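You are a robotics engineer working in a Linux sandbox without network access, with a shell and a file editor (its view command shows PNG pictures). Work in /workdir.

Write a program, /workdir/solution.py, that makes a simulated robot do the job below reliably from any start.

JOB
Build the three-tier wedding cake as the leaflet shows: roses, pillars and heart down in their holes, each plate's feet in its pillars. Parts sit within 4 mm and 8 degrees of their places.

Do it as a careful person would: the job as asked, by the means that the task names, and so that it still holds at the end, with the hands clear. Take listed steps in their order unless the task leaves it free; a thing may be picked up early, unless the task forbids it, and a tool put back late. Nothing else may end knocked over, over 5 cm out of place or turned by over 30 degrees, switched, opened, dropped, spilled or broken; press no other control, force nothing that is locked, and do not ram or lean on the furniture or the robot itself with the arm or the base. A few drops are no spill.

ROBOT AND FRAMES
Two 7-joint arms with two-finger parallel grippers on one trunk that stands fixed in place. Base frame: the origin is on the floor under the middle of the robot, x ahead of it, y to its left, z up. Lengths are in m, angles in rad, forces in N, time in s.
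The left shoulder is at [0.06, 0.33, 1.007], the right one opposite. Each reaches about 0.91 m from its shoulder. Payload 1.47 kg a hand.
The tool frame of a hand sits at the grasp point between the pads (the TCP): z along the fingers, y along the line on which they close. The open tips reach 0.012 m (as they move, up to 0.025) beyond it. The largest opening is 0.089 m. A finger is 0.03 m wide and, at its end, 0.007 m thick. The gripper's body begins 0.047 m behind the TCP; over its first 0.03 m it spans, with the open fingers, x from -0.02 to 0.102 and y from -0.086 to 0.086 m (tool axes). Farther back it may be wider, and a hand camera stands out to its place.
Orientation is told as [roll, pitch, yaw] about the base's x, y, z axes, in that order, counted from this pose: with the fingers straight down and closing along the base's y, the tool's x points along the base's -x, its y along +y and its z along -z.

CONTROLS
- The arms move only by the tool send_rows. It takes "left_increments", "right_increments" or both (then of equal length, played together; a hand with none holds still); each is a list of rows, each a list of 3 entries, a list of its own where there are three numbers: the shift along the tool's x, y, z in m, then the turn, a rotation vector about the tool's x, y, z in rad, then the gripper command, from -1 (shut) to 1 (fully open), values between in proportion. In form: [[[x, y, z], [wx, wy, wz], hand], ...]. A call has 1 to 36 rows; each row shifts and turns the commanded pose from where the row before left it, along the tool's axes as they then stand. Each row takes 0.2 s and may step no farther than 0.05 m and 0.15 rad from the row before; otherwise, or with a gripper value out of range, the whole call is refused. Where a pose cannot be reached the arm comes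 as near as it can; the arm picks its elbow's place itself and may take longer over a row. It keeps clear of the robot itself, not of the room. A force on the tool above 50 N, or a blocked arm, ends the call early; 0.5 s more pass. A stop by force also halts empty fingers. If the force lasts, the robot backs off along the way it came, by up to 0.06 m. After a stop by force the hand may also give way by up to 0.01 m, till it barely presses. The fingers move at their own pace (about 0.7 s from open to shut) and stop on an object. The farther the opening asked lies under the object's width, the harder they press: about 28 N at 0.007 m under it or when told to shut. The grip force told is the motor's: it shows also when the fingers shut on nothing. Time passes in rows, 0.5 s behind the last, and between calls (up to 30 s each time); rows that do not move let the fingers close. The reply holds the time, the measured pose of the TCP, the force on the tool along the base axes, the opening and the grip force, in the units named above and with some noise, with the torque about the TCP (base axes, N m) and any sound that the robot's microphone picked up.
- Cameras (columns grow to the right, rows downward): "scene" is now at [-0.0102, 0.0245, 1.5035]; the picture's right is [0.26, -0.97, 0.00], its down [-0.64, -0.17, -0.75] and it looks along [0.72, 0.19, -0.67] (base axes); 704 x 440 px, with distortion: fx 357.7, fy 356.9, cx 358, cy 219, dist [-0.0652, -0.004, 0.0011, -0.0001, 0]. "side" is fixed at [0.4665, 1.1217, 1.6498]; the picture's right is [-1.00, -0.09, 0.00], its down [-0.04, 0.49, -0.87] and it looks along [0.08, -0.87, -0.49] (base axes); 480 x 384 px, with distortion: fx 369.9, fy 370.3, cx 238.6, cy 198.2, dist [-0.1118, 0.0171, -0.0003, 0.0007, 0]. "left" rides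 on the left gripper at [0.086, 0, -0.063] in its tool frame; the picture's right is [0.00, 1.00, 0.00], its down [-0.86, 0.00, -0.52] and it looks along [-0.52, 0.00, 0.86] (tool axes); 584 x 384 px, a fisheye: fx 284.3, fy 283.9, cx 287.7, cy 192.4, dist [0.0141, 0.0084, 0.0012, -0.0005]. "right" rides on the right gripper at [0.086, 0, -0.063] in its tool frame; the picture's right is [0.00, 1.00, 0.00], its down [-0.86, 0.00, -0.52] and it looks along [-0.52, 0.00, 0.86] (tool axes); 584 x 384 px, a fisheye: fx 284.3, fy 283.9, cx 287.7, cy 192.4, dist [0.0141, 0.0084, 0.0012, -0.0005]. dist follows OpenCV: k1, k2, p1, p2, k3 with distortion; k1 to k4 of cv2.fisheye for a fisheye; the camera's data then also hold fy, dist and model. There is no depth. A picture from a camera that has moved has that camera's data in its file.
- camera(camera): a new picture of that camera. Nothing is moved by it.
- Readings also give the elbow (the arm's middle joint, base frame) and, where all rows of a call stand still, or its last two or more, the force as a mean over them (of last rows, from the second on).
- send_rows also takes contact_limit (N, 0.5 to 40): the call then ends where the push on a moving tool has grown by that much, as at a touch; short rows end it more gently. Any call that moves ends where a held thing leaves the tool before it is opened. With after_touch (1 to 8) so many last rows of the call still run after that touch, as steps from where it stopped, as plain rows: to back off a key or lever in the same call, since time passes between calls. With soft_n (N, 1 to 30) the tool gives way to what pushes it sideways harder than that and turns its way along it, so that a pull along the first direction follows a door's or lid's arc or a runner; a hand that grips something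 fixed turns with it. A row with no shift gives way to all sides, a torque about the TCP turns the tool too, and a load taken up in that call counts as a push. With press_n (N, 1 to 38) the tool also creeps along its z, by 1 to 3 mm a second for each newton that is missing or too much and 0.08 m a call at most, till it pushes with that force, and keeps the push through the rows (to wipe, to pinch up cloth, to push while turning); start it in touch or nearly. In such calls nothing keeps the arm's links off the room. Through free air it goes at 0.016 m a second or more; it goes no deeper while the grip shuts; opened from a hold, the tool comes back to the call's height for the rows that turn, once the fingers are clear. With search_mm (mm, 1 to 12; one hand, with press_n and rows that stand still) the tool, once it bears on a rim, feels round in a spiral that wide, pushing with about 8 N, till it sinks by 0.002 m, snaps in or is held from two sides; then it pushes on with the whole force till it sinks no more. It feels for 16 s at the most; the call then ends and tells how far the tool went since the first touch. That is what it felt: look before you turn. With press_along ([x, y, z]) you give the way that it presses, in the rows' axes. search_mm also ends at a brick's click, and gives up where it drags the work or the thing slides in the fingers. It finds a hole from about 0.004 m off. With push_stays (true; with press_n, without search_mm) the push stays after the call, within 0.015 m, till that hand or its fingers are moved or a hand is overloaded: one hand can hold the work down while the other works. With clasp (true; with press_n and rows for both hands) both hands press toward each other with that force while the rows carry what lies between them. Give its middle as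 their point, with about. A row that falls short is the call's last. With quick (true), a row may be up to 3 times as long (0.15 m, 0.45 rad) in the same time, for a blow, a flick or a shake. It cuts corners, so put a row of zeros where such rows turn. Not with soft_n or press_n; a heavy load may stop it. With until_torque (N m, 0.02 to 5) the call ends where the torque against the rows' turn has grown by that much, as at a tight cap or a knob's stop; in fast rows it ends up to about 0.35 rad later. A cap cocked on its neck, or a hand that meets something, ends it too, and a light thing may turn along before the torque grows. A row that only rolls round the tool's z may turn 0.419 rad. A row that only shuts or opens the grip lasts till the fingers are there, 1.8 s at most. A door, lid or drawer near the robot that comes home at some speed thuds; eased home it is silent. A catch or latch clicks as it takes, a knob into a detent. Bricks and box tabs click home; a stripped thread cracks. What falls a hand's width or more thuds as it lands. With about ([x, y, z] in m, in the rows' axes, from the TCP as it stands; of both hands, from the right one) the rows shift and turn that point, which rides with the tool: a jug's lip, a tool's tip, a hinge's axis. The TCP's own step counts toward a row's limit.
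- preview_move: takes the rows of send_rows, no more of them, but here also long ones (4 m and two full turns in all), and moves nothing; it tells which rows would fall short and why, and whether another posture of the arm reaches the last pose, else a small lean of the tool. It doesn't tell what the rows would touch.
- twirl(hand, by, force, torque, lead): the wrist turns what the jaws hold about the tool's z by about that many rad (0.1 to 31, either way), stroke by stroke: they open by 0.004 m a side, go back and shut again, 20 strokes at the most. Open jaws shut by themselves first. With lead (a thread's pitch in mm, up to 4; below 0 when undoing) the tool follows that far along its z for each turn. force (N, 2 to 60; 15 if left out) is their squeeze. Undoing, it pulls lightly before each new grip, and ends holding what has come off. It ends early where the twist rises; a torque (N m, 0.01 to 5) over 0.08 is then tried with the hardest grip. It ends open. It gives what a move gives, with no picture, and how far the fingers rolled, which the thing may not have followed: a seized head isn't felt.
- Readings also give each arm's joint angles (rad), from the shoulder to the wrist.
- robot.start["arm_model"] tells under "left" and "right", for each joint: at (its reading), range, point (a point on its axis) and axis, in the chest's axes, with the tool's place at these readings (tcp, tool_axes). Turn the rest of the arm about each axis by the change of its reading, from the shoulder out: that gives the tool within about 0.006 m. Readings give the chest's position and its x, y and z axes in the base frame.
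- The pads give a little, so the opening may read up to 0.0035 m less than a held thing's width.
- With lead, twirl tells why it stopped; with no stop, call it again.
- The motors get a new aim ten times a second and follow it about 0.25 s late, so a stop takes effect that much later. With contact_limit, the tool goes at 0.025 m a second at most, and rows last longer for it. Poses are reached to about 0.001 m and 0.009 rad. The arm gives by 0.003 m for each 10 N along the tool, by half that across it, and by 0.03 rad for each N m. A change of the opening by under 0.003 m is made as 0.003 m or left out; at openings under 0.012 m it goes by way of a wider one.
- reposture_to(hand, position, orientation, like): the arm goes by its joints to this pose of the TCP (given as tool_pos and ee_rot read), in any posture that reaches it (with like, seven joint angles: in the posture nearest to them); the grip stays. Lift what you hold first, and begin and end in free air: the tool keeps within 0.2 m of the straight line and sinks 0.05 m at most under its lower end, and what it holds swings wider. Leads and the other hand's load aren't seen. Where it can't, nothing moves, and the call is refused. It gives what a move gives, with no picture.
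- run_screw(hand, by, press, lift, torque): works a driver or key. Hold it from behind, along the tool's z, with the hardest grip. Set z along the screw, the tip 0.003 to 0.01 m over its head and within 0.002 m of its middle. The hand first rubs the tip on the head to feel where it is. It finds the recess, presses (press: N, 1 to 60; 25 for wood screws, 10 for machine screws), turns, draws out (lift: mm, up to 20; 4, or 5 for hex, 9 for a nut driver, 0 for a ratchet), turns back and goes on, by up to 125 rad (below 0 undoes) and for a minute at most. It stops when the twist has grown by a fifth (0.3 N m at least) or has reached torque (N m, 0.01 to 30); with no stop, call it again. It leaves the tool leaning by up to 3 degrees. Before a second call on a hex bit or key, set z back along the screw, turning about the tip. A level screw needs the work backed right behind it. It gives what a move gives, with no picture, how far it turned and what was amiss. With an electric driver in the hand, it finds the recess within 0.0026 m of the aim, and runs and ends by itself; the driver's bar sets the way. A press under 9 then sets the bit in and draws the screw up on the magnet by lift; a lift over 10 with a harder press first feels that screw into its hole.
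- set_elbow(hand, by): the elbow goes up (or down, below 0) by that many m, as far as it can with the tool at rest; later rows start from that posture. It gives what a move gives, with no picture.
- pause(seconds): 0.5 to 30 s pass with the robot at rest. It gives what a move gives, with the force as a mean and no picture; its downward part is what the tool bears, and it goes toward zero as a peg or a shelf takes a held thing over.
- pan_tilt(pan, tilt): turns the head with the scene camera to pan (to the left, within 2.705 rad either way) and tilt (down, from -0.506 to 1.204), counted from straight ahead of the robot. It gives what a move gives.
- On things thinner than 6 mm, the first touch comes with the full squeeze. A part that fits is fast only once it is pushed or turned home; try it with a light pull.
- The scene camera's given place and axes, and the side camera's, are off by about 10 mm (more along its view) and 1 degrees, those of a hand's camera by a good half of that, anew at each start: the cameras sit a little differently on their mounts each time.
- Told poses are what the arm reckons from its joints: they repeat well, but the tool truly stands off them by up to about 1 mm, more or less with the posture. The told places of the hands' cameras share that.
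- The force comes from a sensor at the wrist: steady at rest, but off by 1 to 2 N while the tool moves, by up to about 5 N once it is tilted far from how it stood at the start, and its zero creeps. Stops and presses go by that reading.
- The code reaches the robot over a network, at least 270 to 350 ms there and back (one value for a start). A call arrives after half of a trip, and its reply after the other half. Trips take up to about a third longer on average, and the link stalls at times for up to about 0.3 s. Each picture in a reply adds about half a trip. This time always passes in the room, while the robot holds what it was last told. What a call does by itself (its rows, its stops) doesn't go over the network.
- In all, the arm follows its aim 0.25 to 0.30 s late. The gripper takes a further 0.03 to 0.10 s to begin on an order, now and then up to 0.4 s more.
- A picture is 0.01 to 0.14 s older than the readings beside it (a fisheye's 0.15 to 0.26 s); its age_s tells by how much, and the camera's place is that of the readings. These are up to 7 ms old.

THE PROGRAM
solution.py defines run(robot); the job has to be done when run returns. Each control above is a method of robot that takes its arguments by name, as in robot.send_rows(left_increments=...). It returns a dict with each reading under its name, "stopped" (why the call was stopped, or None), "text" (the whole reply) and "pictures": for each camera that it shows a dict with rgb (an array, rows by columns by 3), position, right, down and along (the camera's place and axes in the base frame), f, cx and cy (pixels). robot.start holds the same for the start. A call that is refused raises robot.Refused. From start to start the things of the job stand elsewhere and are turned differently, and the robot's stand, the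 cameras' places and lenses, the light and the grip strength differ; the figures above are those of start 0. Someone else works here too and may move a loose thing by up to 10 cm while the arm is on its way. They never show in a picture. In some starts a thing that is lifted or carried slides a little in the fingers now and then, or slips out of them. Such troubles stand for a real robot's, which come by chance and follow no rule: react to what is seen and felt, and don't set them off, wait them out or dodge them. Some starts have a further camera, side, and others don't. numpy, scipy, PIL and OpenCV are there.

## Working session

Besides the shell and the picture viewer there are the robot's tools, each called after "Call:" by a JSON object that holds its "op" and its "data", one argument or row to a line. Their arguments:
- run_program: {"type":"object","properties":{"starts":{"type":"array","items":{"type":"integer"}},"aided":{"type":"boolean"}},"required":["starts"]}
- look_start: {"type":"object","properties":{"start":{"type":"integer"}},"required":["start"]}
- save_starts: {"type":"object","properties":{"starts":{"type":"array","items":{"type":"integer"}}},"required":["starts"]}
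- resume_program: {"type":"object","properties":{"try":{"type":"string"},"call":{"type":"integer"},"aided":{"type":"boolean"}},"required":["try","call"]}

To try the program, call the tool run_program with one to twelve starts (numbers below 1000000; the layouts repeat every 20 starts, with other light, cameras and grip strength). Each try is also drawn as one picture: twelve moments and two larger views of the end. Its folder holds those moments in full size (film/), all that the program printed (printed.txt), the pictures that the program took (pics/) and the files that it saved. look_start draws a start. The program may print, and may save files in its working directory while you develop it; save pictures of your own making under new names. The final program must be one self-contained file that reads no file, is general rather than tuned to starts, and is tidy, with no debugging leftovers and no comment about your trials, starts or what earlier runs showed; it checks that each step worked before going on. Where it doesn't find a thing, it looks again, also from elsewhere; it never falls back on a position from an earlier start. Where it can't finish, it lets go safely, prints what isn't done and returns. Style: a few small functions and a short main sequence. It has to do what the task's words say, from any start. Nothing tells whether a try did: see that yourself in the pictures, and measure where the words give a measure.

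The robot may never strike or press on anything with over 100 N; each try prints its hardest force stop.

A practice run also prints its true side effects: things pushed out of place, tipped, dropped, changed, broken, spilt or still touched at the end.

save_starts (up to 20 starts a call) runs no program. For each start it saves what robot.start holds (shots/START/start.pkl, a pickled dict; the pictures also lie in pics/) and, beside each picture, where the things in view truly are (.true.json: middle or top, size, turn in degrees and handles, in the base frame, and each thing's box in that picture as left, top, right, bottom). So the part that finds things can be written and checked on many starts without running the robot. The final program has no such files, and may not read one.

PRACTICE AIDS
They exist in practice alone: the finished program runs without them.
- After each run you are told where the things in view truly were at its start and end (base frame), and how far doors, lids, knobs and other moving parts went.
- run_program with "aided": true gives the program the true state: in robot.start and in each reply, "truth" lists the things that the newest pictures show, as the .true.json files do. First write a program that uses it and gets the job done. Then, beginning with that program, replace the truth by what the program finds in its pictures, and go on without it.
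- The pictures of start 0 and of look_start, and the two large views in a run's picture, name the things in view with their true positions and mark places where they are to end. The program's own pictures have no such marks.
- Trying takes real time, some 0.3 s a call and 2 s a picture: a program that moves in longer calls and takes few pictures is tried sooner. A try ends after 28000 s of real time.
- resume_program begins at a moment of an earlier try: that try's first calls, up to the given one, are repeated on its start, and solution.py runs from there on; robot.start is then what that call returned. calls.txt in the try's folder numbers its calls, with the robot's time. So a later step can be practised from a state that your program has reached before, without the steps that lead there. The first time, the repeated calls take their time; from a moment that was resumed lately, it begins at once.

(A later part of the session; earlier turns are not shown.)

```bash
cd /workdir && sed -n 1,330p solution.py
```

```text
"""Builds the three-tier wedding cake of the leaflet with two arms and their hand cameras."""
from collections import namedtuple
from contextlib import suppress
from itertools import combinations, permutations, product

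import cv2
import numpy as np
from numpy import radians
from numpy.linalg import norm
from scipy.optimize import least_squares
from scipy.spatial.transform import Rotation

# ---------------------------------------------------------------- the kit

# A peg is anything that stands in a hole. Its heights count from the surface it stands on.
PegKind = namedtuple("PegKind", "name count radius height pin grip colour")
RED = PegKind("red rose", 1, 0.021, 0.028, 0.020, 0.031, "red")
PINK = PegKind("pink rose", 4, 0.016, 0.021, 0.020, 0.029, "pink")
YELLOW = PegKind("yellow rose", 4, 0.0135, 0.017, 0.020, 0.029, "gold")
LONG = PegKind("long pillar", 4, 0.013, 0.066, 0.022, 0.056, "white")
SHORT = PegKind("short pillar", 4, 0.012, 0.046, 0.022, 0.036, "white")
HEART = PegKind("heart", 1, 0.025, 0.054, 0.020, 0.046, "gold")
PEG_KINDS = RED, PINK, YELLOW, HEART, LONG, SHORT

# Radii of the plate, the cake, the rings of rose holes and pillar holes, and the riser it waits on.
TierKind = namedtuple("TierKind", "name height plate cake roses pillars riser centre_hole")
BOTTOM = TierKind("bottom tier", 0.083, 0.120, 0.100, 0.079, 0.052, None, True)
MIDDLE = TierKind("middle tier", 0.060, 0.085, 0.068, 0.052, 0.036, 0.040, False)
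TOP = TierKind("top tier", 0.056, 0.065, 0.048, None, None, 0.026, True)

HOLDER_HEIGHT = 0.023
RISER_HEIGHT = 0.025
PLATE_THICKNESS = 0.004
FOOT_LENGTH = 0.006
SOCKET_RADIUS = 0.007
ROSE_BULGE = np.array([0.0, 0.1, 0.0])  # a bloom's outline is lopsided by this share of its radius
USUAL_WORK_HEIGHT = 0.82  # only starts the search; the true height is measured

UP = np.array([0.0, 0.0, 1.0])
FINGERS_DOWN = np.diag([-1.0, 1.0, -1.0])


class Trouble(Exception):
    """A step did not work."""


def turned(vector):
    return Rotation.from_rotvec(vector).as_matrix()


def turn_of(matrix):
    return Rotation.from_matrix(matrix).as_rotvec()


def level(angle):
    """The level unit vector at this angle from the base's x."""
    return np.array([np.cos(angle), np.sin(angle), 0.0])


def bearing(vector):
    return np.arctan2(vector[1], vector[0])


def nearest_turn(angle, period, near=0.0):
    return near + (angle - near + period / 2) % period - period / 2


def aim(heading, tilt, roll=0.0):
    """Tool axes with the fingers `tilt` from straight down; without roll the camera is on top."""
    ahead = level(heading)
    z = np.sin(tilt) * ahead - np.cos(tilt) * UP
    y = np.cross(ahead, UP)
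    return np.column_stack([np.cross(y, z), y, z]) @ turned([0, 0, roll])


class Peg:
    """A peg that waits in its holder."""

    def __init__(self, kind, at):
        self.kind, self.at, self.yaw = kind, np.array(at, float), 0.0


class Tier:
    """`at` is the middle of the cake's top, `axes` its orientation, `pegs` what is in which hole."""

    def __init__(self, kind, at, yaw):
        self.kind, self.at, self.axes = kind, np.array(at, float), turned(yaw * UP)
        self.pegs, self.placed, self.handled = {}, kind is BOTTOM, False

    def settle(self, seen):
        """Takes over the place and the yaw of a measured copy."""
        self.at, self.axes = seen.at, turned(seen.yaw * UP)

    @property
    def yaw(self):
        return bearing(self.axes[:, 0])

    def ring(self, radius, phase):
        if radius is None:
            return []
        return [self.at + self.axes @ level(phase + i * np.pi / 2) * radius for i in range(4)]

    def rose_holes(self):
        return [self.at] * self.kind.centre_hole + self.ring(self.kind.roses, 0.0)

    def pillar_holes(self):
        return self.ring(self.kind.pillars, np.pi / 4)

    def holes(self):
        """The places of all holes, and which of them are the wide ones."""
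        narrow, wide = self.rose_holes(), self.pillar_holes()
        return np.array(narrow + wide), np.arange(len(narrow + wide)) >= len(narrow)


class Scene:
    """What is known about the table: tiers, pegs and their stands."""

    def __init__(self):
        self.tiers, self.pegs, self.stands = {}, [], []
        self.mat = USUAL_WORK_HEIGHT - BOTTOM.height

    def is_placed(self, kind):
        return kind in self.tiers and self.tiers[kind].placed

    def is_untouched(self, kind):
        return kind not in self.tiers or not self.tiers[kind].handled

    def left_over(self, kind):
        """How many pegs of this kind are not in the cake yet."""
        return kind.count - sum(list(tier.pegs.values()).count(kind) for tier in self.tiers.values())

    def columns(self, without=None):
        """Everything as upright cylinders, the mat first: rows of x, y, radius, top."""
        rows = [(0.0, 0.0, 9.0, self.mat)] + self.stands
        for tier in self.tiers.values():
            if tier is not without:
                x, y, z = tier.at
                rows.append((x, y, tier.kind.cake, z))
                rows.append((x, y, tier.kind.plate, z - tier.kind.height + 0.008))
                if tier.handled and not tier.placed:  # it may lean on any side of its riser
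                    rows.append((x, y, tier.kind.plate + 0.04, z + 0.02))
                holes = tier.holes()[0]
                rows += [(*holes[number][:2], kind.radius, z + kind.height) for number, kind in tier.pegs.items()]
        rows += [(*peg.at[:2], peg.kind.radius, peg.at[2] + peg.kind.height)
                 for peg in self.pegs if peg is not without]
        return np.array(rows)

    def gaps(self, points, without=None):
        """How far these points stay from each thing."""
        columns = self.columns(without)
        aside = np.hypot(points[:, :1] - columns[:, 0], points[:, 1:2] - columns[:, 1]) - columns[:, 2]
        above = points[:, 2:] - columns[:, 3]
        return np.maximum(aside, above).min(axis=0)


# ---------------------------------------------------------------- the hands

CAMERA_AT = np.array([0.086, 0.0, -0.063])
FINGER_HALF_WIDTH = 0.015
JOINT_STRIDES = (0.6, 0.7), (0.1, 0.2), (0.04, 0.1)  # shorter moves by the joints keep nearer to the straight way


def tip_length(gap):
    """How far the fingertips reach beyond the TCP."""
    return np.interp(gap, [0.0, 0.03, 0.06, 0.089], [0.024, 0.0245, 0.0205, 0.012])


def box_points(*spans):
    axes = [np.linspace(a, b, int(abs(b - a) / 0.014) + 2) for a, b in spans]
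    return np.stack(np.meshgrid(*axes), axis=-1).reshape(-1, 3)


def gripper_points(gap):
    """Points that fill the gripper, its camera and the wrist, in the tool frame."""
    tip, pad, width = tip_length(gap), gap / 2, (-FINGER_HALF_WIDTH, FINGER_HALF_WIDTH)
    half = np.vstack([
        box_points(width, (pad, pad + 0.007), (tip - 0.013, tip)),
        box_points(width, (pad, pad + 0.015), (tip - 0.032, tip - 0.013)),
        box_points(width, (pad, pad + 0.030), (tip - 0.055, tip - 0.034)),
        box_points(width, (0.0, 0.056 + 0.34 * gap), (-0.056, -0.042)),
        box_points((-0.020, 0.020), (0.0, 0.052), (-0.077, -0.047)),
        box_points((-0.038, 0.038), (0.0, 0.045), (-0.230, -0.080)),
        box_points((-0.062, -0.038), (0.0, 0.018), (-0.120, -0.082)),
        box_points((0.040, 0.105), (0.0, 0.020), (-0.085, -0.050))])
    return np.vstack([half, half * [1, -1, 1]])


class Arm:
    """The kinematics of one arm."""

    PULL = np.array([0.2, 0.2, 0.2, 0.2, 1.0, 0.2, 0.2])  # toward the liked posture; the forearm's roll matters most

    def __init__(self, start, name):
        model = start["arm_model"][name]
        chest, origin = np.array(start["chest axes"]).T, np.array(start["chest position"])
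        self.side = 1 if name == "left" else -1
        self.zero, self.limits = np.array(model["at"]), np.array(model["range"])
        self.points = np.array(model["point"]) @ chest.T + origin
        self.axes = np.array(model["axis"]) @ chest.T
        self.axes /= norm(self.axes, axis=1, keepdims=True)
        self.tcp, self.tool = chest @ model["tcp"] + origin, chest @ np.array(model["tool_axes"]).T
        self.shoulder = self.points[0]

    def forward(self, joints):
        """The tool's place and axes, and the Jacobian."""
        rotation, shift, points, axes = np.eye(3), np.zeros(3), [], []
        steps = turned(self.axes * (joints - self.zero)[:, None])
        for point, axis, step in zip(self.points, self.axes, steps):
            points.append(rotation @ point + shift)
            axes.append(rotation @ axis)
            shift, rotation = shift + rotation @ (point - step @ point), rotation @ step
        tcp, axes = rotation @ self.tcp + shift, np.array(axes)
        return tcp, rotation @ self.tool, np.vstack([np.cross(axes, tcp - points).T, 0.3 * axes.T])

    def posture(self, place, axes, like=None):
        """Joint angles for a pose, by default with the elbow up, or None where it is out of easy reach."""
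        roll = 0.8 * abs(axes[2, 1])  # with one finger over the other, this keeps the wrist's motor off the table
        elbow_up = [-self.side * bearing(place - self.shoulder), 0.6, 0, 2.0, roll, -0.3, 0]
        liked = np.array(elbow_up if like is None else like)
        joints = liked.copy()
        for step in range(70):
            tcp, tool, jacobian = self.forward(joints)
            error = np.r_[place - tcp, 0.3 * turn_of(axes @ tool.T)]
            inverse = jacobian.T @ np.linalg.inv(jacobian @ jacobian.T + 1e-4 * np.eye(6))
            change = inverse @ error
            if step < 40:
                change += (np.eye(7) - inverse @ jacobian) @ (self.PULL * (liked - joints))
            elif norm(error) < 1e-4:
                return joints if joints[3] > 0.75 or like is not None else None
            change *= 0.3 / max(0.3, abs(change).max())
            joints = np.clip(joints + change, self.limits[:, 0] + 0.05, self.limits[:, 1] - 0.05)
        return None


def between(first, second, step, turn):
    """Poses along the straight way from one pose to another, the last one included."""
    shift, twist = second[0] - first[0], turn_of(first[1].T @ second[1])
    count = int(max(norm(shift) / step, norm(twist) / turn)) + 1
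    return [(first[0] + shift * part, first[1] @ turned(twist * part))
            for part in np.arange(1, count + 1) / count]


class Hand:
    """One arm with its gripper and camera. A pose is a pair of place and axes."""

    def __init__(self, robot, name, scene):
        self.robot, self.name, self.scene = robot, name, scene
        self.arm = Arm(robot.start, name)
        self.side = self.arm.side
        self.mount = np.zeros(6)  # the camera's shift and turn from where it is told to be
        self.offset = np.zeros(3)  # brings this arm's readings into the scene's frame
        self.white = np.zeros(3)  # the colour of icing in this camera
        self.calibrated = False
        self.load, self.load_points = None, np.zeros((0, 3))
        self.read(robot.start)
        self.goal, self.opening = self.pose, self.gap

    def read(self, reply):
        self.axes = Rotation.from_euler("xyz", reply[self.name + "_ee_rot"]).as_matrix() @ FINGERS_DOWN
        self.place = self.offset + reply[self.name + "_tool_pos"]
        self.pose = self.place, self.axes
        self.gap = reply[self.name + "_finger_gap"]
        self.force = np.array(reply[self.name + "_force"])
        self.joints = np.array(reply[self.name + "_joint angles"])

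    def follow(self, poses, **options):
        """Plays one row for each pose. Returns why the arm stopped early, if it did."""
        grip = float(np.clip(self.opening / 0.0445 - 1, -1, 1))
        for first in range(0, len(poses), 36):
            rows, begun = [], self.goal[0]
            for place, axes in poses[first:first + 36]:
                was_at, was = self.goal
                rows.append([(was.T @ (place - was_at)).tolist(), turn_of(was.T @ axes).tolist(), grip])
                self.goal = place, axes
            reply = self.robot.send_rows(**{self.name + "_increments": rows}, **options)
            self.read(reply)
            if reply["stopped"] and "row's line" in reply["stopped"]:
                line = self.goal[0] - begun
                self.goal = begun + line * (line @ (self.place - begun)) / (line @ line), self.goal[1]
            elif reply["stopped"]:
                self.goal = self.pose
            if reply["stopped"]:
                return reply["stopped"]
        return None

    def move(self, *poses, step=0.035, turn=0.12):
        """Goes straight from pose to pose and checks that it arrived."""
        way = [row for pair in zip((self.goal,) + poses, poses) for row in between(*pair, step, turn)]
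        stopped = self.follow(way)
        if stopped or norm(self.place - poses[-1][0]) > 0.008:
            self.goal = self.pose
            raise Trouble(f"the {self.name} arm did not arrive ({stopped or 'out of reach'})")
        place, axes = self.goal  # rows are relative, so the goal is drawn to the readings lest it drift
        self.goal = (place + self.place) / 2, axes @ turned(turn_of(axes.T @ self.axes) / 2)

    def raised(self, height):
        return self.goal[0] + height * UP, self.goal[1]

    def set_gap(self, opening):
        if opening != self.opening:
            self.opening = opening
            self.follow([self.goal])

    def release(self, opening):
        self.load, self.load_points = None, np.zeros((0, 3))
        self.set_gap(opening)

    def reposture(self, place, axes):
        """Goes to a pose by the joints, into the elbow-up posture."""
        joints = self.arm.posture(place, axes)
        if joints is None:
            raise Trouble(f"the {self.name} arm cannot reach there")
        angles = Rotation.from_matrix(axes @ FINGERS_DOWN).as_euler("xyz")
        reply = self.robot.reposture_to(hand=self.name, position=(place - self.offset).tolist(),
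                                        orientation=angles.tolist(), like=joints.tolist())
        self.read(reply)
        self.goal = (place, axes) if norm(self.place - place) < 0.003 else self.pose
        if reply["stopped"]:
            raise Trouble(f"the {self.name} arm was stopped ({reply['stopped']})")

    def gaps(self, pose, opening, without=None):
        points = np.vstack([gripper_points(opening), self.load_points])
        return self.scene.gaps(pose[0] + points @ pose[1].T, without or self.load)

    def swept(self, first, second, stride):
        """The poses on a way by the joints, or None where it leaves the arm's reach."""
        stops = [self.arm.posture(*first, like=self.joints)]
        stops += [self.arm.posture(*pose) for pose in between(first, second, *stride)]
        if any(joints is None for joints in stops):
            return None
```

```bash
cd /workdir && sed -n 330,830p solution.py
```

```text
            return None
        return [self.arm.forward(joints)[:2] for a, b in zip(stops, stops[1:])
                for joints in np.linspace(a, b, int(abs(b - a).max() / 0.04) + 2)]

    def route(self, target, stride=None):
        """The lowest pair of poses over here and over the target between which the way is clear.

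        The way is straight or, with a stride, one by the joints.
        """
        opening = max(self.opening, self.gap)
        wanted = np.minimum(0.015, np.minimum(*(self.gaps(p, opening) for p in (self.goal, target))) - 0.003)
        low, best = min(self.goal[0][2], target[0][2]), (np.inf, [self.goal, target])
        ways = [[self.goal, target]] + [
            [(np.r_[place[:2] - back * level(bearing(axes[:, 2]))[:2], max(place[2], low + rise)], axes)
             for place, axes in (self.goal, target)]
            for rise, back in product(np.arange(0.03, 0.45, 0.035), (0.0, 0.06))]
        for first, second in ways:
            middle = self.swept(first, second, stride) if stride else between(first, second, 0.015, 0.1)
            if middle:
                poses = between(self.goal, first, 0.015, 1) + middle + between(second, target, 0.015, 1)
                shortfall = max((wanted - self.gaps(pose, opening)).max() for pose in poses)
                if shortfall <= 0:
                    return first, second
                best = min(best, (shortfall, [first, second]), key=lambda option: option[0])
        return best[1]

    def travel(self, target):
        """Goes to a pose by the joints, so that the wrist never turns over on the way."""
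        for stride in JOINT_STRIDES:
            first, second = self.route(target, stride)
            if norm(first[0] - self.goal[0]) > 0.001:
                self.move(first)
            with suppress(self.robot.Refused):
                for pose in between(first, second, *stride):
                    self.reposture(*pose)
                break
        else:
            self.carry(target)
        self.move(target)  # even where nothing is left to go, this lets the arm stop swaying

    def carry(self, target):
        """Goes to a pose slowly and without tilting what it holds."""
        self.move(*self.route(target), target, step=0.015, turn=0.05)

    def unfold(self):
        """Rolls the wrist to the middle of its range: the camera comes to the front."""
        self.move((self.goal[0], turned(-self.joints[6] * self.arm.axes[6]) @ self.goal[1]))

    def rest(self, back_out=0.0):
        """Goes to its own side of the table, clear of everything."""
        place = np.array([0.66, 0.47 * self.side, self.scene.mat + 0.2])
        if norm(self.place - place) > 0.02:
            if back_out:
                self.move((self.goal[0] - back_out * self.axes[:, 2], self.goal[1]), step=0.01)
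            self.travel((place, aim(radians(10) * self.side, radians(60))))

    def heading_to(self, place):
        return bearing(place - self.arm.shoulder)

    def look(self):
        view = View(self.robot.camera(camera=self.name)["pictures"][self.name], self)
        return view


def facing(target, axes, distance, up=10, aside=0):
    """The pose that shows a target so many degrees above and beside the camera's axis."""
    pitch = radians(up) - np.arctan2(0.52, 0.86)
    ray = np.array([np.sin(pitch), np.tan(radians(aside)), np.cos(pitch)])
    return target - axes @ (CAMERA_AT + distance * ray / norm(ray)), axes


# ---------------------------------------------------------------- sight

class View:
    """A picture of a hand's fisheye camera."""

    def __init__(self, picture, hand):
        self.picture, self.hand, self.tool = picture, hand, hand.pose
        self.logs = np.log(picture["rgb"].astype(np.float32) + 4)
        self.told = Rotation.from_matrix(np.c_[picture["right"], picture["down"], picture["along"]]).as_matrix()

    def camera(self, mount=None):
        mount = self.hand.mount if mount is None else mount
        return self.hand.offset + self.picture["position"] + self.told @ mount[:3], self.told @ turned(mount[3:])

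    def pixels(self, points, mount=None):
        origin, axes = self.camera(mount)
        local, picture = (points - origin) @ axes, self.picture
        aside = np.hypot(local[..., 0], local[..., 1]) + 1e-9
        angle = np.arctan2(aside, local[..., 2])
        scale = angle * np.polyval(np.r_[picture["dist"][::-1], 1.0], angle ** 2) / aside
        return local[..., :2] * scale[..., None] * [picture["f"], picture["fy"]] + [picture["cx"], picture["cy"]]

    def colours(self, points):
        """Log colours at a grid of points, counted from the icing's; black outside the picture."""
        pixels = self.pixels(points).astype(np.float32)
        return cv2.remap(self.logs, pixels, None, cv2.INTER_LINEAR, borderValue=(1.4,) * 3) - self.hand.white


def grid(centre, half, cell, axes=np.eye(3)):
    """Points of a rectangle in the plane of the first two axes."""
    u, v = (np.arange(-int(h / cell), int(h / cell) + 1) * cell for h in np.broadcast_to(half, 2))
    return centre + u[:, None, None] * axes[:, 0] + v[None, :, None] * axes[:, 1]


def brightness(colours):
    return np.exp(colours.mean(axis=-1)).astype(np.float32)


def likeness(colours, name):
    """From 0 to 1: how much each point has the named colour."""
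    red, gold, light = colours[..., 0] - colours[..., 1], colours[..., 1] - colours[..., 2], colours[..., 1]
    limits = {"red": [(red - 0.7) / 0.2],
              "pink": [(red - 0.2) / 0.2, (0.8 - red) / 0.1, (0.05 - gold) / 0.1, (-0.85 - light) / 0.2],
              "petal": [(red - 0.2) / 0.25, (0.1 - gold) / 0.1],
              "gold": [(gold - 0.32) / 0.2],
              "white": [(light + 0.4) / 0.7, (0.1 - gold) / 0.06, (0.1 - red) / 0.06]}[name]
    return np.clip(np.min(limits, axis=0) + 0.5, 0, 1).astype(np.float32)


def ring_mean(image, inner, outer, cell):
    """At each point, the image's mean over a ring around it."""
    reach = int(outer / cell) + 1
    radius = np.hypot(*np.mgrid[-reach:reach + 1, -reach:reach + 1]) * cell
    kernel = np.clip(np.minimum(outer - radius, radius - inner if inner else cell) / cell + 0.5, 0, 1)
    return cv2.filter2D(image, -1, kernel / kernel.sum())


def peak(score, points):
    """The highest score and its place."""
    index = np.unravel_index(score.argmax(), score.shape)
    return score[index], points[index]


def dark_spots(view, points):
    """Round dark spots on icing within a grid of points: their places, and which are wide."""
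    cell = norm(points[1, 0] - points[0, 0])
    image = brightness(view.colours(points))
    kernel = np.ones((int(0.02 / cell) | 1,) * 2)
    ground = cv2.morphologyEx(cv2.GaussianBlur(image, (0, 0), 0.0005 / cell), cv2.MORPH_CLOSE, kernel)
    excess = 0.78 - image / ground
    count, labels, stats, _ = cv2.connectedComponentsWithStats((excess > 0).astype(np.uint8))
    places, wide = [], []
    for label in range(1, count):
        left, top, width, height, area = stats[label]
        window = np.s_[top:top + height, left:left + width]
        diameter = 2 * cell * np.sqrt(area / np.pi)
        if (0.004 < diameter < 0.02 and 0.6 < width / height < 1.6 and area > 0.62 * width * height
                and ground[window].min() > 0.45 * np.percentile(ground, 95)):
            weight = np.minimum(excess[window], 0.15) * (labels[window] == label)
            places.append(np.tensordot(weight, points[window], 2) / weight.sum())
            wide.append(diameter > 0.0108)
    return np.reshape(places, (-1, 3)), np.array(wide, bool)


def table_grid(height, cell):
    """Points over all that the arms can reach in front of the robot."""
    return grid(np.array([0.76, 0.0, height]), (0.26, 0.62), cell)


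def search_tier(view, kind, points, near_yaw=0.0, needed=6):
    """Finds a tier by so many holes of its pattern, seen anywhere near the height of these points."""
    places, wide = dark_spots(view, points)
    spots = places[:, 0] + 1j * places[:, 1]
    holes = Tier(kind, np.zeros(3), 0.0).holes()[0]
    model = holes[:, 0] + 1j * holes[:, 1]
    best = needed - 1, None, None
    for first, second in permutations(spots[wide], 2):
        factor = (second - first) / (model[-1] - model[-2])
        centre = first - factor * model[-2]
        if 0.87 < abs(factor) < 1.15:
            hits = (abs(centre + factor * model[:, None] - spots).min(axis=1) < 0.004).sum()
            best = max(best, (hits, centre, factor), key=lambda item: item[0])
    _, centre, factor = best
    if centre is None:
        return None
    origin = view.camera()[0]
    seen = np.array([centre.real, centre.imag, points[0, 0, 2]])
    return Tier(kind, origin + (seen - origin) / abs(factor), nearest_turn(np.angle(factor), np.pi / 2, near_yaw))


def sight_holes(view, tier, within=0.006):
    """The tier's holes that show near where they are expected: (view, number, pixel) for each."""
    places, wide = dark_spots(view, grid(tier.at, tier.kind.cake + within, 0.0004, tier.axes))
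    sightings = []
    for number, (hole, is_wide) in enumerate(zip(*tier.holes())):
        away = norm(places - hole, axis=1) + (wide != is_wide)
        if len(away) and away.min() < within:
            sightings.append((view, number, view.pixels(places[away.argmin()])))
    return sightings


def shifted(tier, change):
    """A copy of the tier, shifted and turned by six numbers."""
    copy = Tier(tier.kind, tier.at + change[:3], 0.0)
    copy.axes = turned(change[3:]) @ tier.axes
    return copy


def misfit(tier, sightings):
    holes = tier.holes()[0]
    return np.concatenate([view.pixels(holes[number]) - pixel for view, number, pixel in sightings])


def fit_tier(tier, sightings, freedom):
    """The tier's pose that fits the sightings; `freedom` is how unsure each of the six numbers is."""
    def errors(change):
        return np.r_[misfit(shifted(tier, change * freedom), sightings) / 0.4, change]

    return shifted(tier, least_squares(errors, np.zeros(6), loss="soft_l1").x * freedom)


def search_fingertips(view, points):
    """The point of a grid across and along the shut fingers where their dark bar ends."""
    across, along = np.mgrid[-20:21, -48:49] * norm(points[1, 0] - points[0, 0])
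    bar = (abs(across) < 0.0045) * (along < 0) * np.exp(along / 0.015)
    ahead = (abs(across) < 0.0045) & (along > 0) & (along < 0.002)
    beside = (abs(abs(across) - 0.008) < 0.0012) & (abs(along + 0.003) < 0.003)
    kernel = bar / bar.sum() - ahead / ahead.sum() / 2 - beside / beside.sum() / 2
    dark = (brightness(view.colours(points)) < 0.55).astype(np.float32)
    value, place = peak(cv2.filter2D(dark, -1, kernel, borderType=cv2.BORDER_CONSTANT), points)
    if value < 0.6:
        raise Trouble(f"the {view.hand.name} fingertips do not show")
    return place


def sight_fingertips(view):
    """The pixel of the middle of the shut fingers' front edge, seen against icing, and its place."""
    place, axes = view.tool
    tip, cell, plane = place + axes @ [FINGER_HALF_WIDTH, 0, tip_length(0)], 0.0002, axes[:, [1, 2, 0]]
    points = grid(search_fingertips(view, grid(tip, (0.02, 0.035), 0.0005, plane)), (0.009, 0.004), cell, plane)
    image = brightness(view.colours(points))
    dark = np.clip((np.percentile(image, 85) - image) / np.ptp(np.percentile(image, [15, 85])) * 2 - 0.5, 0, 1)
    across = dark[:, :12].mean(axis=1)
    middle = np.average(np.arange(len(across)), weights=across)
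    length = dark[np.add.outer([-22, 14], np.arange(9)).ravel() + int(middle)].mean(axis=0).sum()
    return view.pixels(points[0, 0] + cell * (middle * axes[:, 1] + (length - 0.5) * axes[:, 2])), tip


def fit_mount(findings, last):
    """The camera's mounting and the level tier's pose that the (view, tier) pairs and the fingertips agree on.

    What they disagree by is counted at the tool, where the arm's readings are a little off in each posture.
    """
    (pixel, tip), rough = sight_fingertips(last), findings[-1][1]

    def errors(x):
        rows = [x[:3] / 0.005, x[3:6] / radians(0.45), (last.pixels(tip, x[:6]) - pixel) / 0.3]
        for view, seen in findings:
            (told_at, told), (origin, axes) = view.camera(), view.camera(x[:6])
            place = origin + axes @ told.T @ (seen.at - told_at)
            twist = turn_of(axes @ told.T @ seen.axes @ turned(-x[9] * UP))
            rows += [(place - x[6:9] + np.cross(twist, view.tool[0] - place)) / 0.0006, twist / radians(0.15)]
        return np.concatenate(rows)

    fit = least_squares(errors, np.r_[np.zeros(6), rough.at, rough.yaw], x_scale=0.001)
    return fit.x[:6], Tier(rough.kind, fit.x[6:9], fit.x[9])


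def mark_height(kind):
    """The height at which a peg is looked for."""
    return kind.height * (1.0 if kind.colour == "white" else 0.75 if kind is HEART else 0.6)


def heart_score(view, points):
    """How well the heart, facing the robot, shows: gold within its outline and none around it."""
    across, score = np.arange(-24, 25) * norm(points[1, 0] - points[0, 0]), 0.0
    for rise, half_width in ((-0.020, 0.012), (0.0, 0.022), (0.034, 0.0)):
        inside, outside = abs(across) < half_width, abs(across) > 1.3 * half_width
        kernel = inside / max(1, inside.sum()) - 0.7 * outside / outside.sum()
        score = score + cv2.filter2D(likeness(view.colours(points + rise * UP), "gold"), -1, kernel[None]) / 2
    return cv2.blur(score, (7, 1))


def peg_score(view, kind, points):
    """Up to 1: how well a standing peg of this kind shows at each point."""
    if kind is HEART:
        return heart_score(view, points)
    cell, radius = norm(points[1, 0] - points[0, 0]), kind.radius
    image = likeness(view.colours(points), kind.colour)
    if kind.colour == "white":
        dark = ring_mean(image, 0, 0.006, cell) + ring_mean(image, radius + 0.001, radius + 0.004, cell)
        return ring_mean(image, 0.0075, radius - 0.001, cell) - dark / 2
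    return ring_mean(image, 0, 0.85 * radius, cell) - ring_mean(image, 1.25 * radius, 1.7 * radius, cell)


def search_pegs(views, kind, seat, count, taken):
    """Up to `count` standing pegs that two views agree on, away from the (place, radius) pairs taken."""
    points = table_grid(seat + mark_height(kind), 0.0015)
    score = np.sort([peg_score(view, kind, points) for view in views], axis=0)[-2]
    found = []
    for _ in range(count):
        for place, radius in taken + [(peg.at, 0.02) for peg in found]:
            score[norm(points[..., :2] - place[:2], axis=-1) < radius + 0.01] = 0
        value, place = peak(score, points)
        if value > 0.35:
            found.append(Peg(kind, np.r_[place[:2], seat]))
    return found


def circle_score(view, points, radii):
    """Up to 1: how well edges run along circles of these radii around each point."""
    cell = norm(points[1, 0] - points[0, 0])
    image = cv2.GaussianBlur(view.colours(points).mean(axis=-1).astype(np.float32), (0, 0), 0.0005 / cell)
    slope = np.tensordot([1, 1j], np.gradient(image, cell), 1)
    edges = slope ** 2 / (abs(slope) ** 2 + 35.0 ** 2)
    reach = int(max(radii) / cell) + 4
    around = np.tensordot([1, 1j], np.mgrid[-reach:reach + 1, -reach:reach + 1], 1) * cell
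    rings = [np.exp(-((abs(around) - radius) / 0.0004) ** 2) for radius in radii]
    kernel = np.mean([ring / ring.sum() for ring in rings], axis=0) * np.exp(2j * np.angle(around))
    return sum(cv2.filter2D(part(edges).copy(), -1, part(kernel).copy()) for part in (np.real, np.imag))


def socket_score(view, kind, points):
    """How well a pillar's top with its socket shows at each point."""
    return circle_score(view, points, (SOCKET_RADIUS - 0.001, SOCKET_RADIUS, kind.radius - 0.0003))


def centre_peg(view, kind, near):
    """The exact place and yaw of a peg seen from above, or None if it doesn't stand there."""
    height, cell = mark_height(kind), 0.0002
    points = grid(near + height * UP, kind.radius + 0.016, cell)
    away = norm(points[..., :2] - near[:2], axis=-1)
    if kind.colour == "white":
        value, place = peak(socket_score(view, kind, points) * (away < 0.012), points)
        return (place - height * UP, 0.0) if value > 0.42 else None
    image = likeness(view.colours(points), "gold" if kind.colour == "gold" else "petal")
    outlines = cv2.findContours((cv2.blur(image, (5, 5)) > 0.5).astype(np.uint8),
                                cv2.RETR_EXTERNAL, cv2.CHAIN_APPROX_SIMPLE)[0]
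    mask = np.zeros(image.shape, np.uint8)
    cv2.drawContours(mask, sorted(outlines, key=cv2.contourArea)[-1:], -1, 1, cv2.FILLED)
    spots = points[mask > 0] - height * UP
    share = len(spots) * cell ** 2 / (np.pi * kind.radius ** 2)
    if kind is HEART:
        return centre_heart(spots) if 0.12 < share < 0.45 else None
    return (spots.mean(axis=0) - kind.radius * ROSE_BULGE, 0.0) if 0.55 < share < 1.25 else None


def centre_heart(spots):
    """The heart's place and the way it faces, from the points of its two lobes."""
    lobes = spots[norm(spots - spots.mean(axis=0), axis=1) > 0.012]
    middle = lobes.mean(axis=0)
    wide = np.linalg.svd(lobes - middle, full_matrices=False)[2][0]
    middle += wide * np.percentile((lobes - middle) @ wide, [2, 98]).mean()
    return middle, nearest_turn(bearing(wide) + np.pi / 2, np.pi)


def lone_holes(view, height):
    """The narrow holes at this height that have nothing but icing around them."""
    places, wide = dark_spots(view, table_grid(height, 0.001))
    for place in places[~wide]:
        points = grid(place, 0.036, 0.001)
        around = abs(norm(points - place, axis=-1) - 0.023) < 0.013
        if (likeness(view.colours(points), "white")[around] > 0.3).mean() > 0.97:
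            yield place


def search_top_tier(views, height, others):
    """Finds the top tier by its single hole, which two views have to agree on."""
    found = [place for view in views for place in lone_holes(view, height)
             if all(norm((place - other.at)[:2]) > other.kind.cake + 0.02 for other in others)]
    pair = min(combinations(found, 2), key=lambda pair: norm(pair[0] - pair[1]), default=None)
    if pair is None or norm(pair[0] - pair[1]) > 0.005:
        return None
    return Tier(TOP, np.mean(pair, axis=0), others[0].yaw)


def outline_score(view, tier):
    """How well white ends at the outlines of a tier's top and plate."""
    kind, around = tier.kind, np.array([level(angle) for angle in radians(np.arange(0, 360, 10))])
    rings = np.array([around * (radius + margin) - depth * UP for margin in (-0.004, 0.004)
                      for radius, depth in ((kind.cake, 0.003), (kind.plate, kind.height - 0.002))])
    return likeness(view.colours(tier.at + rings @ tier.axes.T), "white").mean(axis=1) @ [1, 1, -1, -1]


def garland_yaw(view, tier):
    """A tier's yaw from the eight swags of its garland: the one nearest to the yaw known so far."""
    origin = tier.axes.T @ (view.camera()[0] - tier.at)
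    angles = bearing(origin) + radians(np.arange(-45, 45, 0.5))
    depths = np.arange(0.005, 0.034, 0.0003)
    around = np.array([level(angle) for angle in angles]) * (tier.kind.cake + 0.001)
    colours = view.colours(tier.at + (around[:, None] - depths[:, None] * UP) @ tier.axes.T)
    gold = np.clip(colours[..., 1] - colours[..., 2] - 0.1, 0, None) ** 2 + 1e-9
    sag = gold @ depths / gold.sum(axis=1)
    wave = np.mean((sag.mean() - sag) * np.exp(8j * angles))
    return tier.yaw + (np.angle(wave) / 8 if abs(wave) > 0.001 else 0.0)


# ---------------------------------------------------------------- survey

def overview(hand, attempt):
    """Three pictures of the hand's half of the table, from other places at each attempt."""
    views, shift = [], (0.0, 0.0, 0.0) if attempt == 0 else 0.035 * level(2.4 * attempt) + 0.02 * UP
    for x, y, heading in ((0.60, 0.42, 0), (0.58, 0.29, 0), (0.57, 0.15, -10)):
        place = np.array([x, y * hand.side, USUAL_WORK_HEIGHT + 0.15]) + shift
        hand.travel((place, aim(radians(heading) * hand.side, radians(57))))
        views.append(hand.look())
    return views


def first_found(findings, name):
    found = next(filter(None, findings), None)
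    if found is None:
        raise Trouble(f"the {name} was not found")
    return found


def circle_tier(hand, tier):
    """Pictures of the bottom tier from several sides; the last shows the fingertips against its icing."""
    heading = hand.heading_to(tier.at)
    poses = [facing(tier.at, aim(heading, radians(tilt), radians(roll) * hand.side), distance, up, aside * hand.side)
             for tilt, roll, distance, up, aside in ((55, 0, 0.27, 8, 28), (60, 35, 0.23, 8, 0), (60, -35, 0.23, 8, 0),
                                                     (75, 0, 0.26, 0, 0), (55, 0, 0.27, 8, -28))]
    poses.append(facing(tier.at - 0.035 * tier.axes[:, 0], aim(tier.yaw, radians(60)), 0.19, up=-8))
    hand.travel(poses[0])
    views = [hand.look()]
    for pose in poses[1:]:
        hand.move(pose)
        views.append(hand.look())
    hand.move(hand.raised(0.04))
    return views


def locate_freely(view, near):
    """The bottom tier's whole pose from one view alone, or None where too few of its holes show."""
    rough = search_tier(view, BOTTOM, grid(near.at, 0.14, 0.001), near.yaw)
    sightings = sight_holes(view, rough) if rough else []
    return fit_tier(rough, sightings, np.repeat([0.05, 0.1], 3)) if len(sightings) >= 6 else None


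def track_bottom(bottom, seen, noise):
    """Takes over where the bottom tier is seen, if it has been moved by more than the noise."""
    if norm((seen.at - bottom.at)[:2]) > noise and abs(seen.at[2] - bottom.at[2]) < 0.01:
        bottom.settle(Tier(BOTTOM, np.r_[seen.at[:2], bottom.at[2]], seen.yaw))


def calibrate(hand, views):
    """Learns the camera's mounting and the arm's offset from the bottom tier's holes and the fingertips."""
    scene, points = hand.scene, table_grid(USUAL_WORK_HEIGHT, 0.001)
    tier = first_found((search_tier(view, BOTTOM, points) for view in views[::-1]), BOTTOM.name)
    views = views + circle_tier(hand, tier)
    hand.white += np.median(views[-1].colours(grid(tier.at + 0.03 * tier.axes[:, 0], 0.03, 0.002)), axis=(0, 1))
    for _ in range(2):  # the fingertips are measured better once the mounting is roughly known
        findings = [(view, seen) for view in views if (seen := locate_freely(view, tier))]
        if len(findings) < 4:
            raise Trouble(f"the {hand.name} camera could not be calibrated")
        hand.mount, tier = fit_mount(findings, views[-1])
    bottom = scene.tiers.setdefault(BOTTOM, tier)
    track_bottom(bottom, tier, 0.01)
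    hand.offset, hand.calibrated = bottom.at - tier.at, True
    hand.goal, scene.mat = (hand.goal[0] + hand.offset, hand.goal[1]), bottom.at[2] - BOTTOM.height


def find_tiers(views, scene):
    """Finds the tiers that no hand has moved yet."""
    bottom, riser_top = scene.tiers[BOTTOM], scene.mat + RISER_HEIGHT
    empty = min(6, len(bottom.holes()[0]) - len(bottom.pegs))
    if empty > 2:
        points = table_grid(bottom.at[2], 0.001)
        findings = (search_tier(view, BOTTOM, points, bottom.yaw, empty) for view in views[::-1])
        track_bottom(bottom, next(filter(None, findings), bottom), 0.005)
    if scene.is_untouched(MIDDLE):
        points = table_grid(riser_top + MIDDLE.height, 0.001)
        findings = (search_tier(view, MIDDLE, points, bottom.yaw) for view in views)
        scene.tiers[MIDDLE] = first_found(findings, MIDDLE.name)
        scene.tiers[MIDDLE].at[2] = riser_top + MIDDLE.height
    if scene.is_untouched(TOP):
        others = [bottom, scene.tiers[MIDDLE]]
        scene.tiers[TOP] = first_found([search_top_tier(views, riser_top + TOP.height, others)], TOP.name)
    scene.stands += [(*tier.at[:2], tier.kind.riser, riser_top) for tier in scene.tiers.values() if not tier.placed]


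def find_pegs(views, scene):
    """Finds the pegs that still stand in their holders."""
    seat, scene.pegs = scene.mat + HOLDER_HEIGHT, []
    for kind in PEG_KINDS:
        taken = [(t.at, t.kind.cake) for t in scene.tiers.values()] + [(p.at, p.kind.radius) for p in scene.pegs]
        scene.pegs += search_pegs(views, kind, seat, scene.left_over(kind), taken)
    scene.stands += [(*peg.at[:2], 0.038, seat) for peg in scene.pegs]


def survey(hands, scene, attempt):
    """Looks over the table with both hands and finds all that is not yet built in."""
    views = []
    for hand in hands:
        hand.set_gap(0.0)
        if attempt == 0:
            hand.unfold()
    for hand in hands:
        views += overview(hand, attempt)
        if not hand.calibrated:
            calibrate(hand, views[-3:])
        hand.rest()
    find_tiers(views, scene)
    find_pegs(views, scene)


# ---------------------------------------------------------------- pegs

PEG_AHEAD = 0.011  # a peg is held this far ahead of the TCP, at the fingers' lowest corner
```

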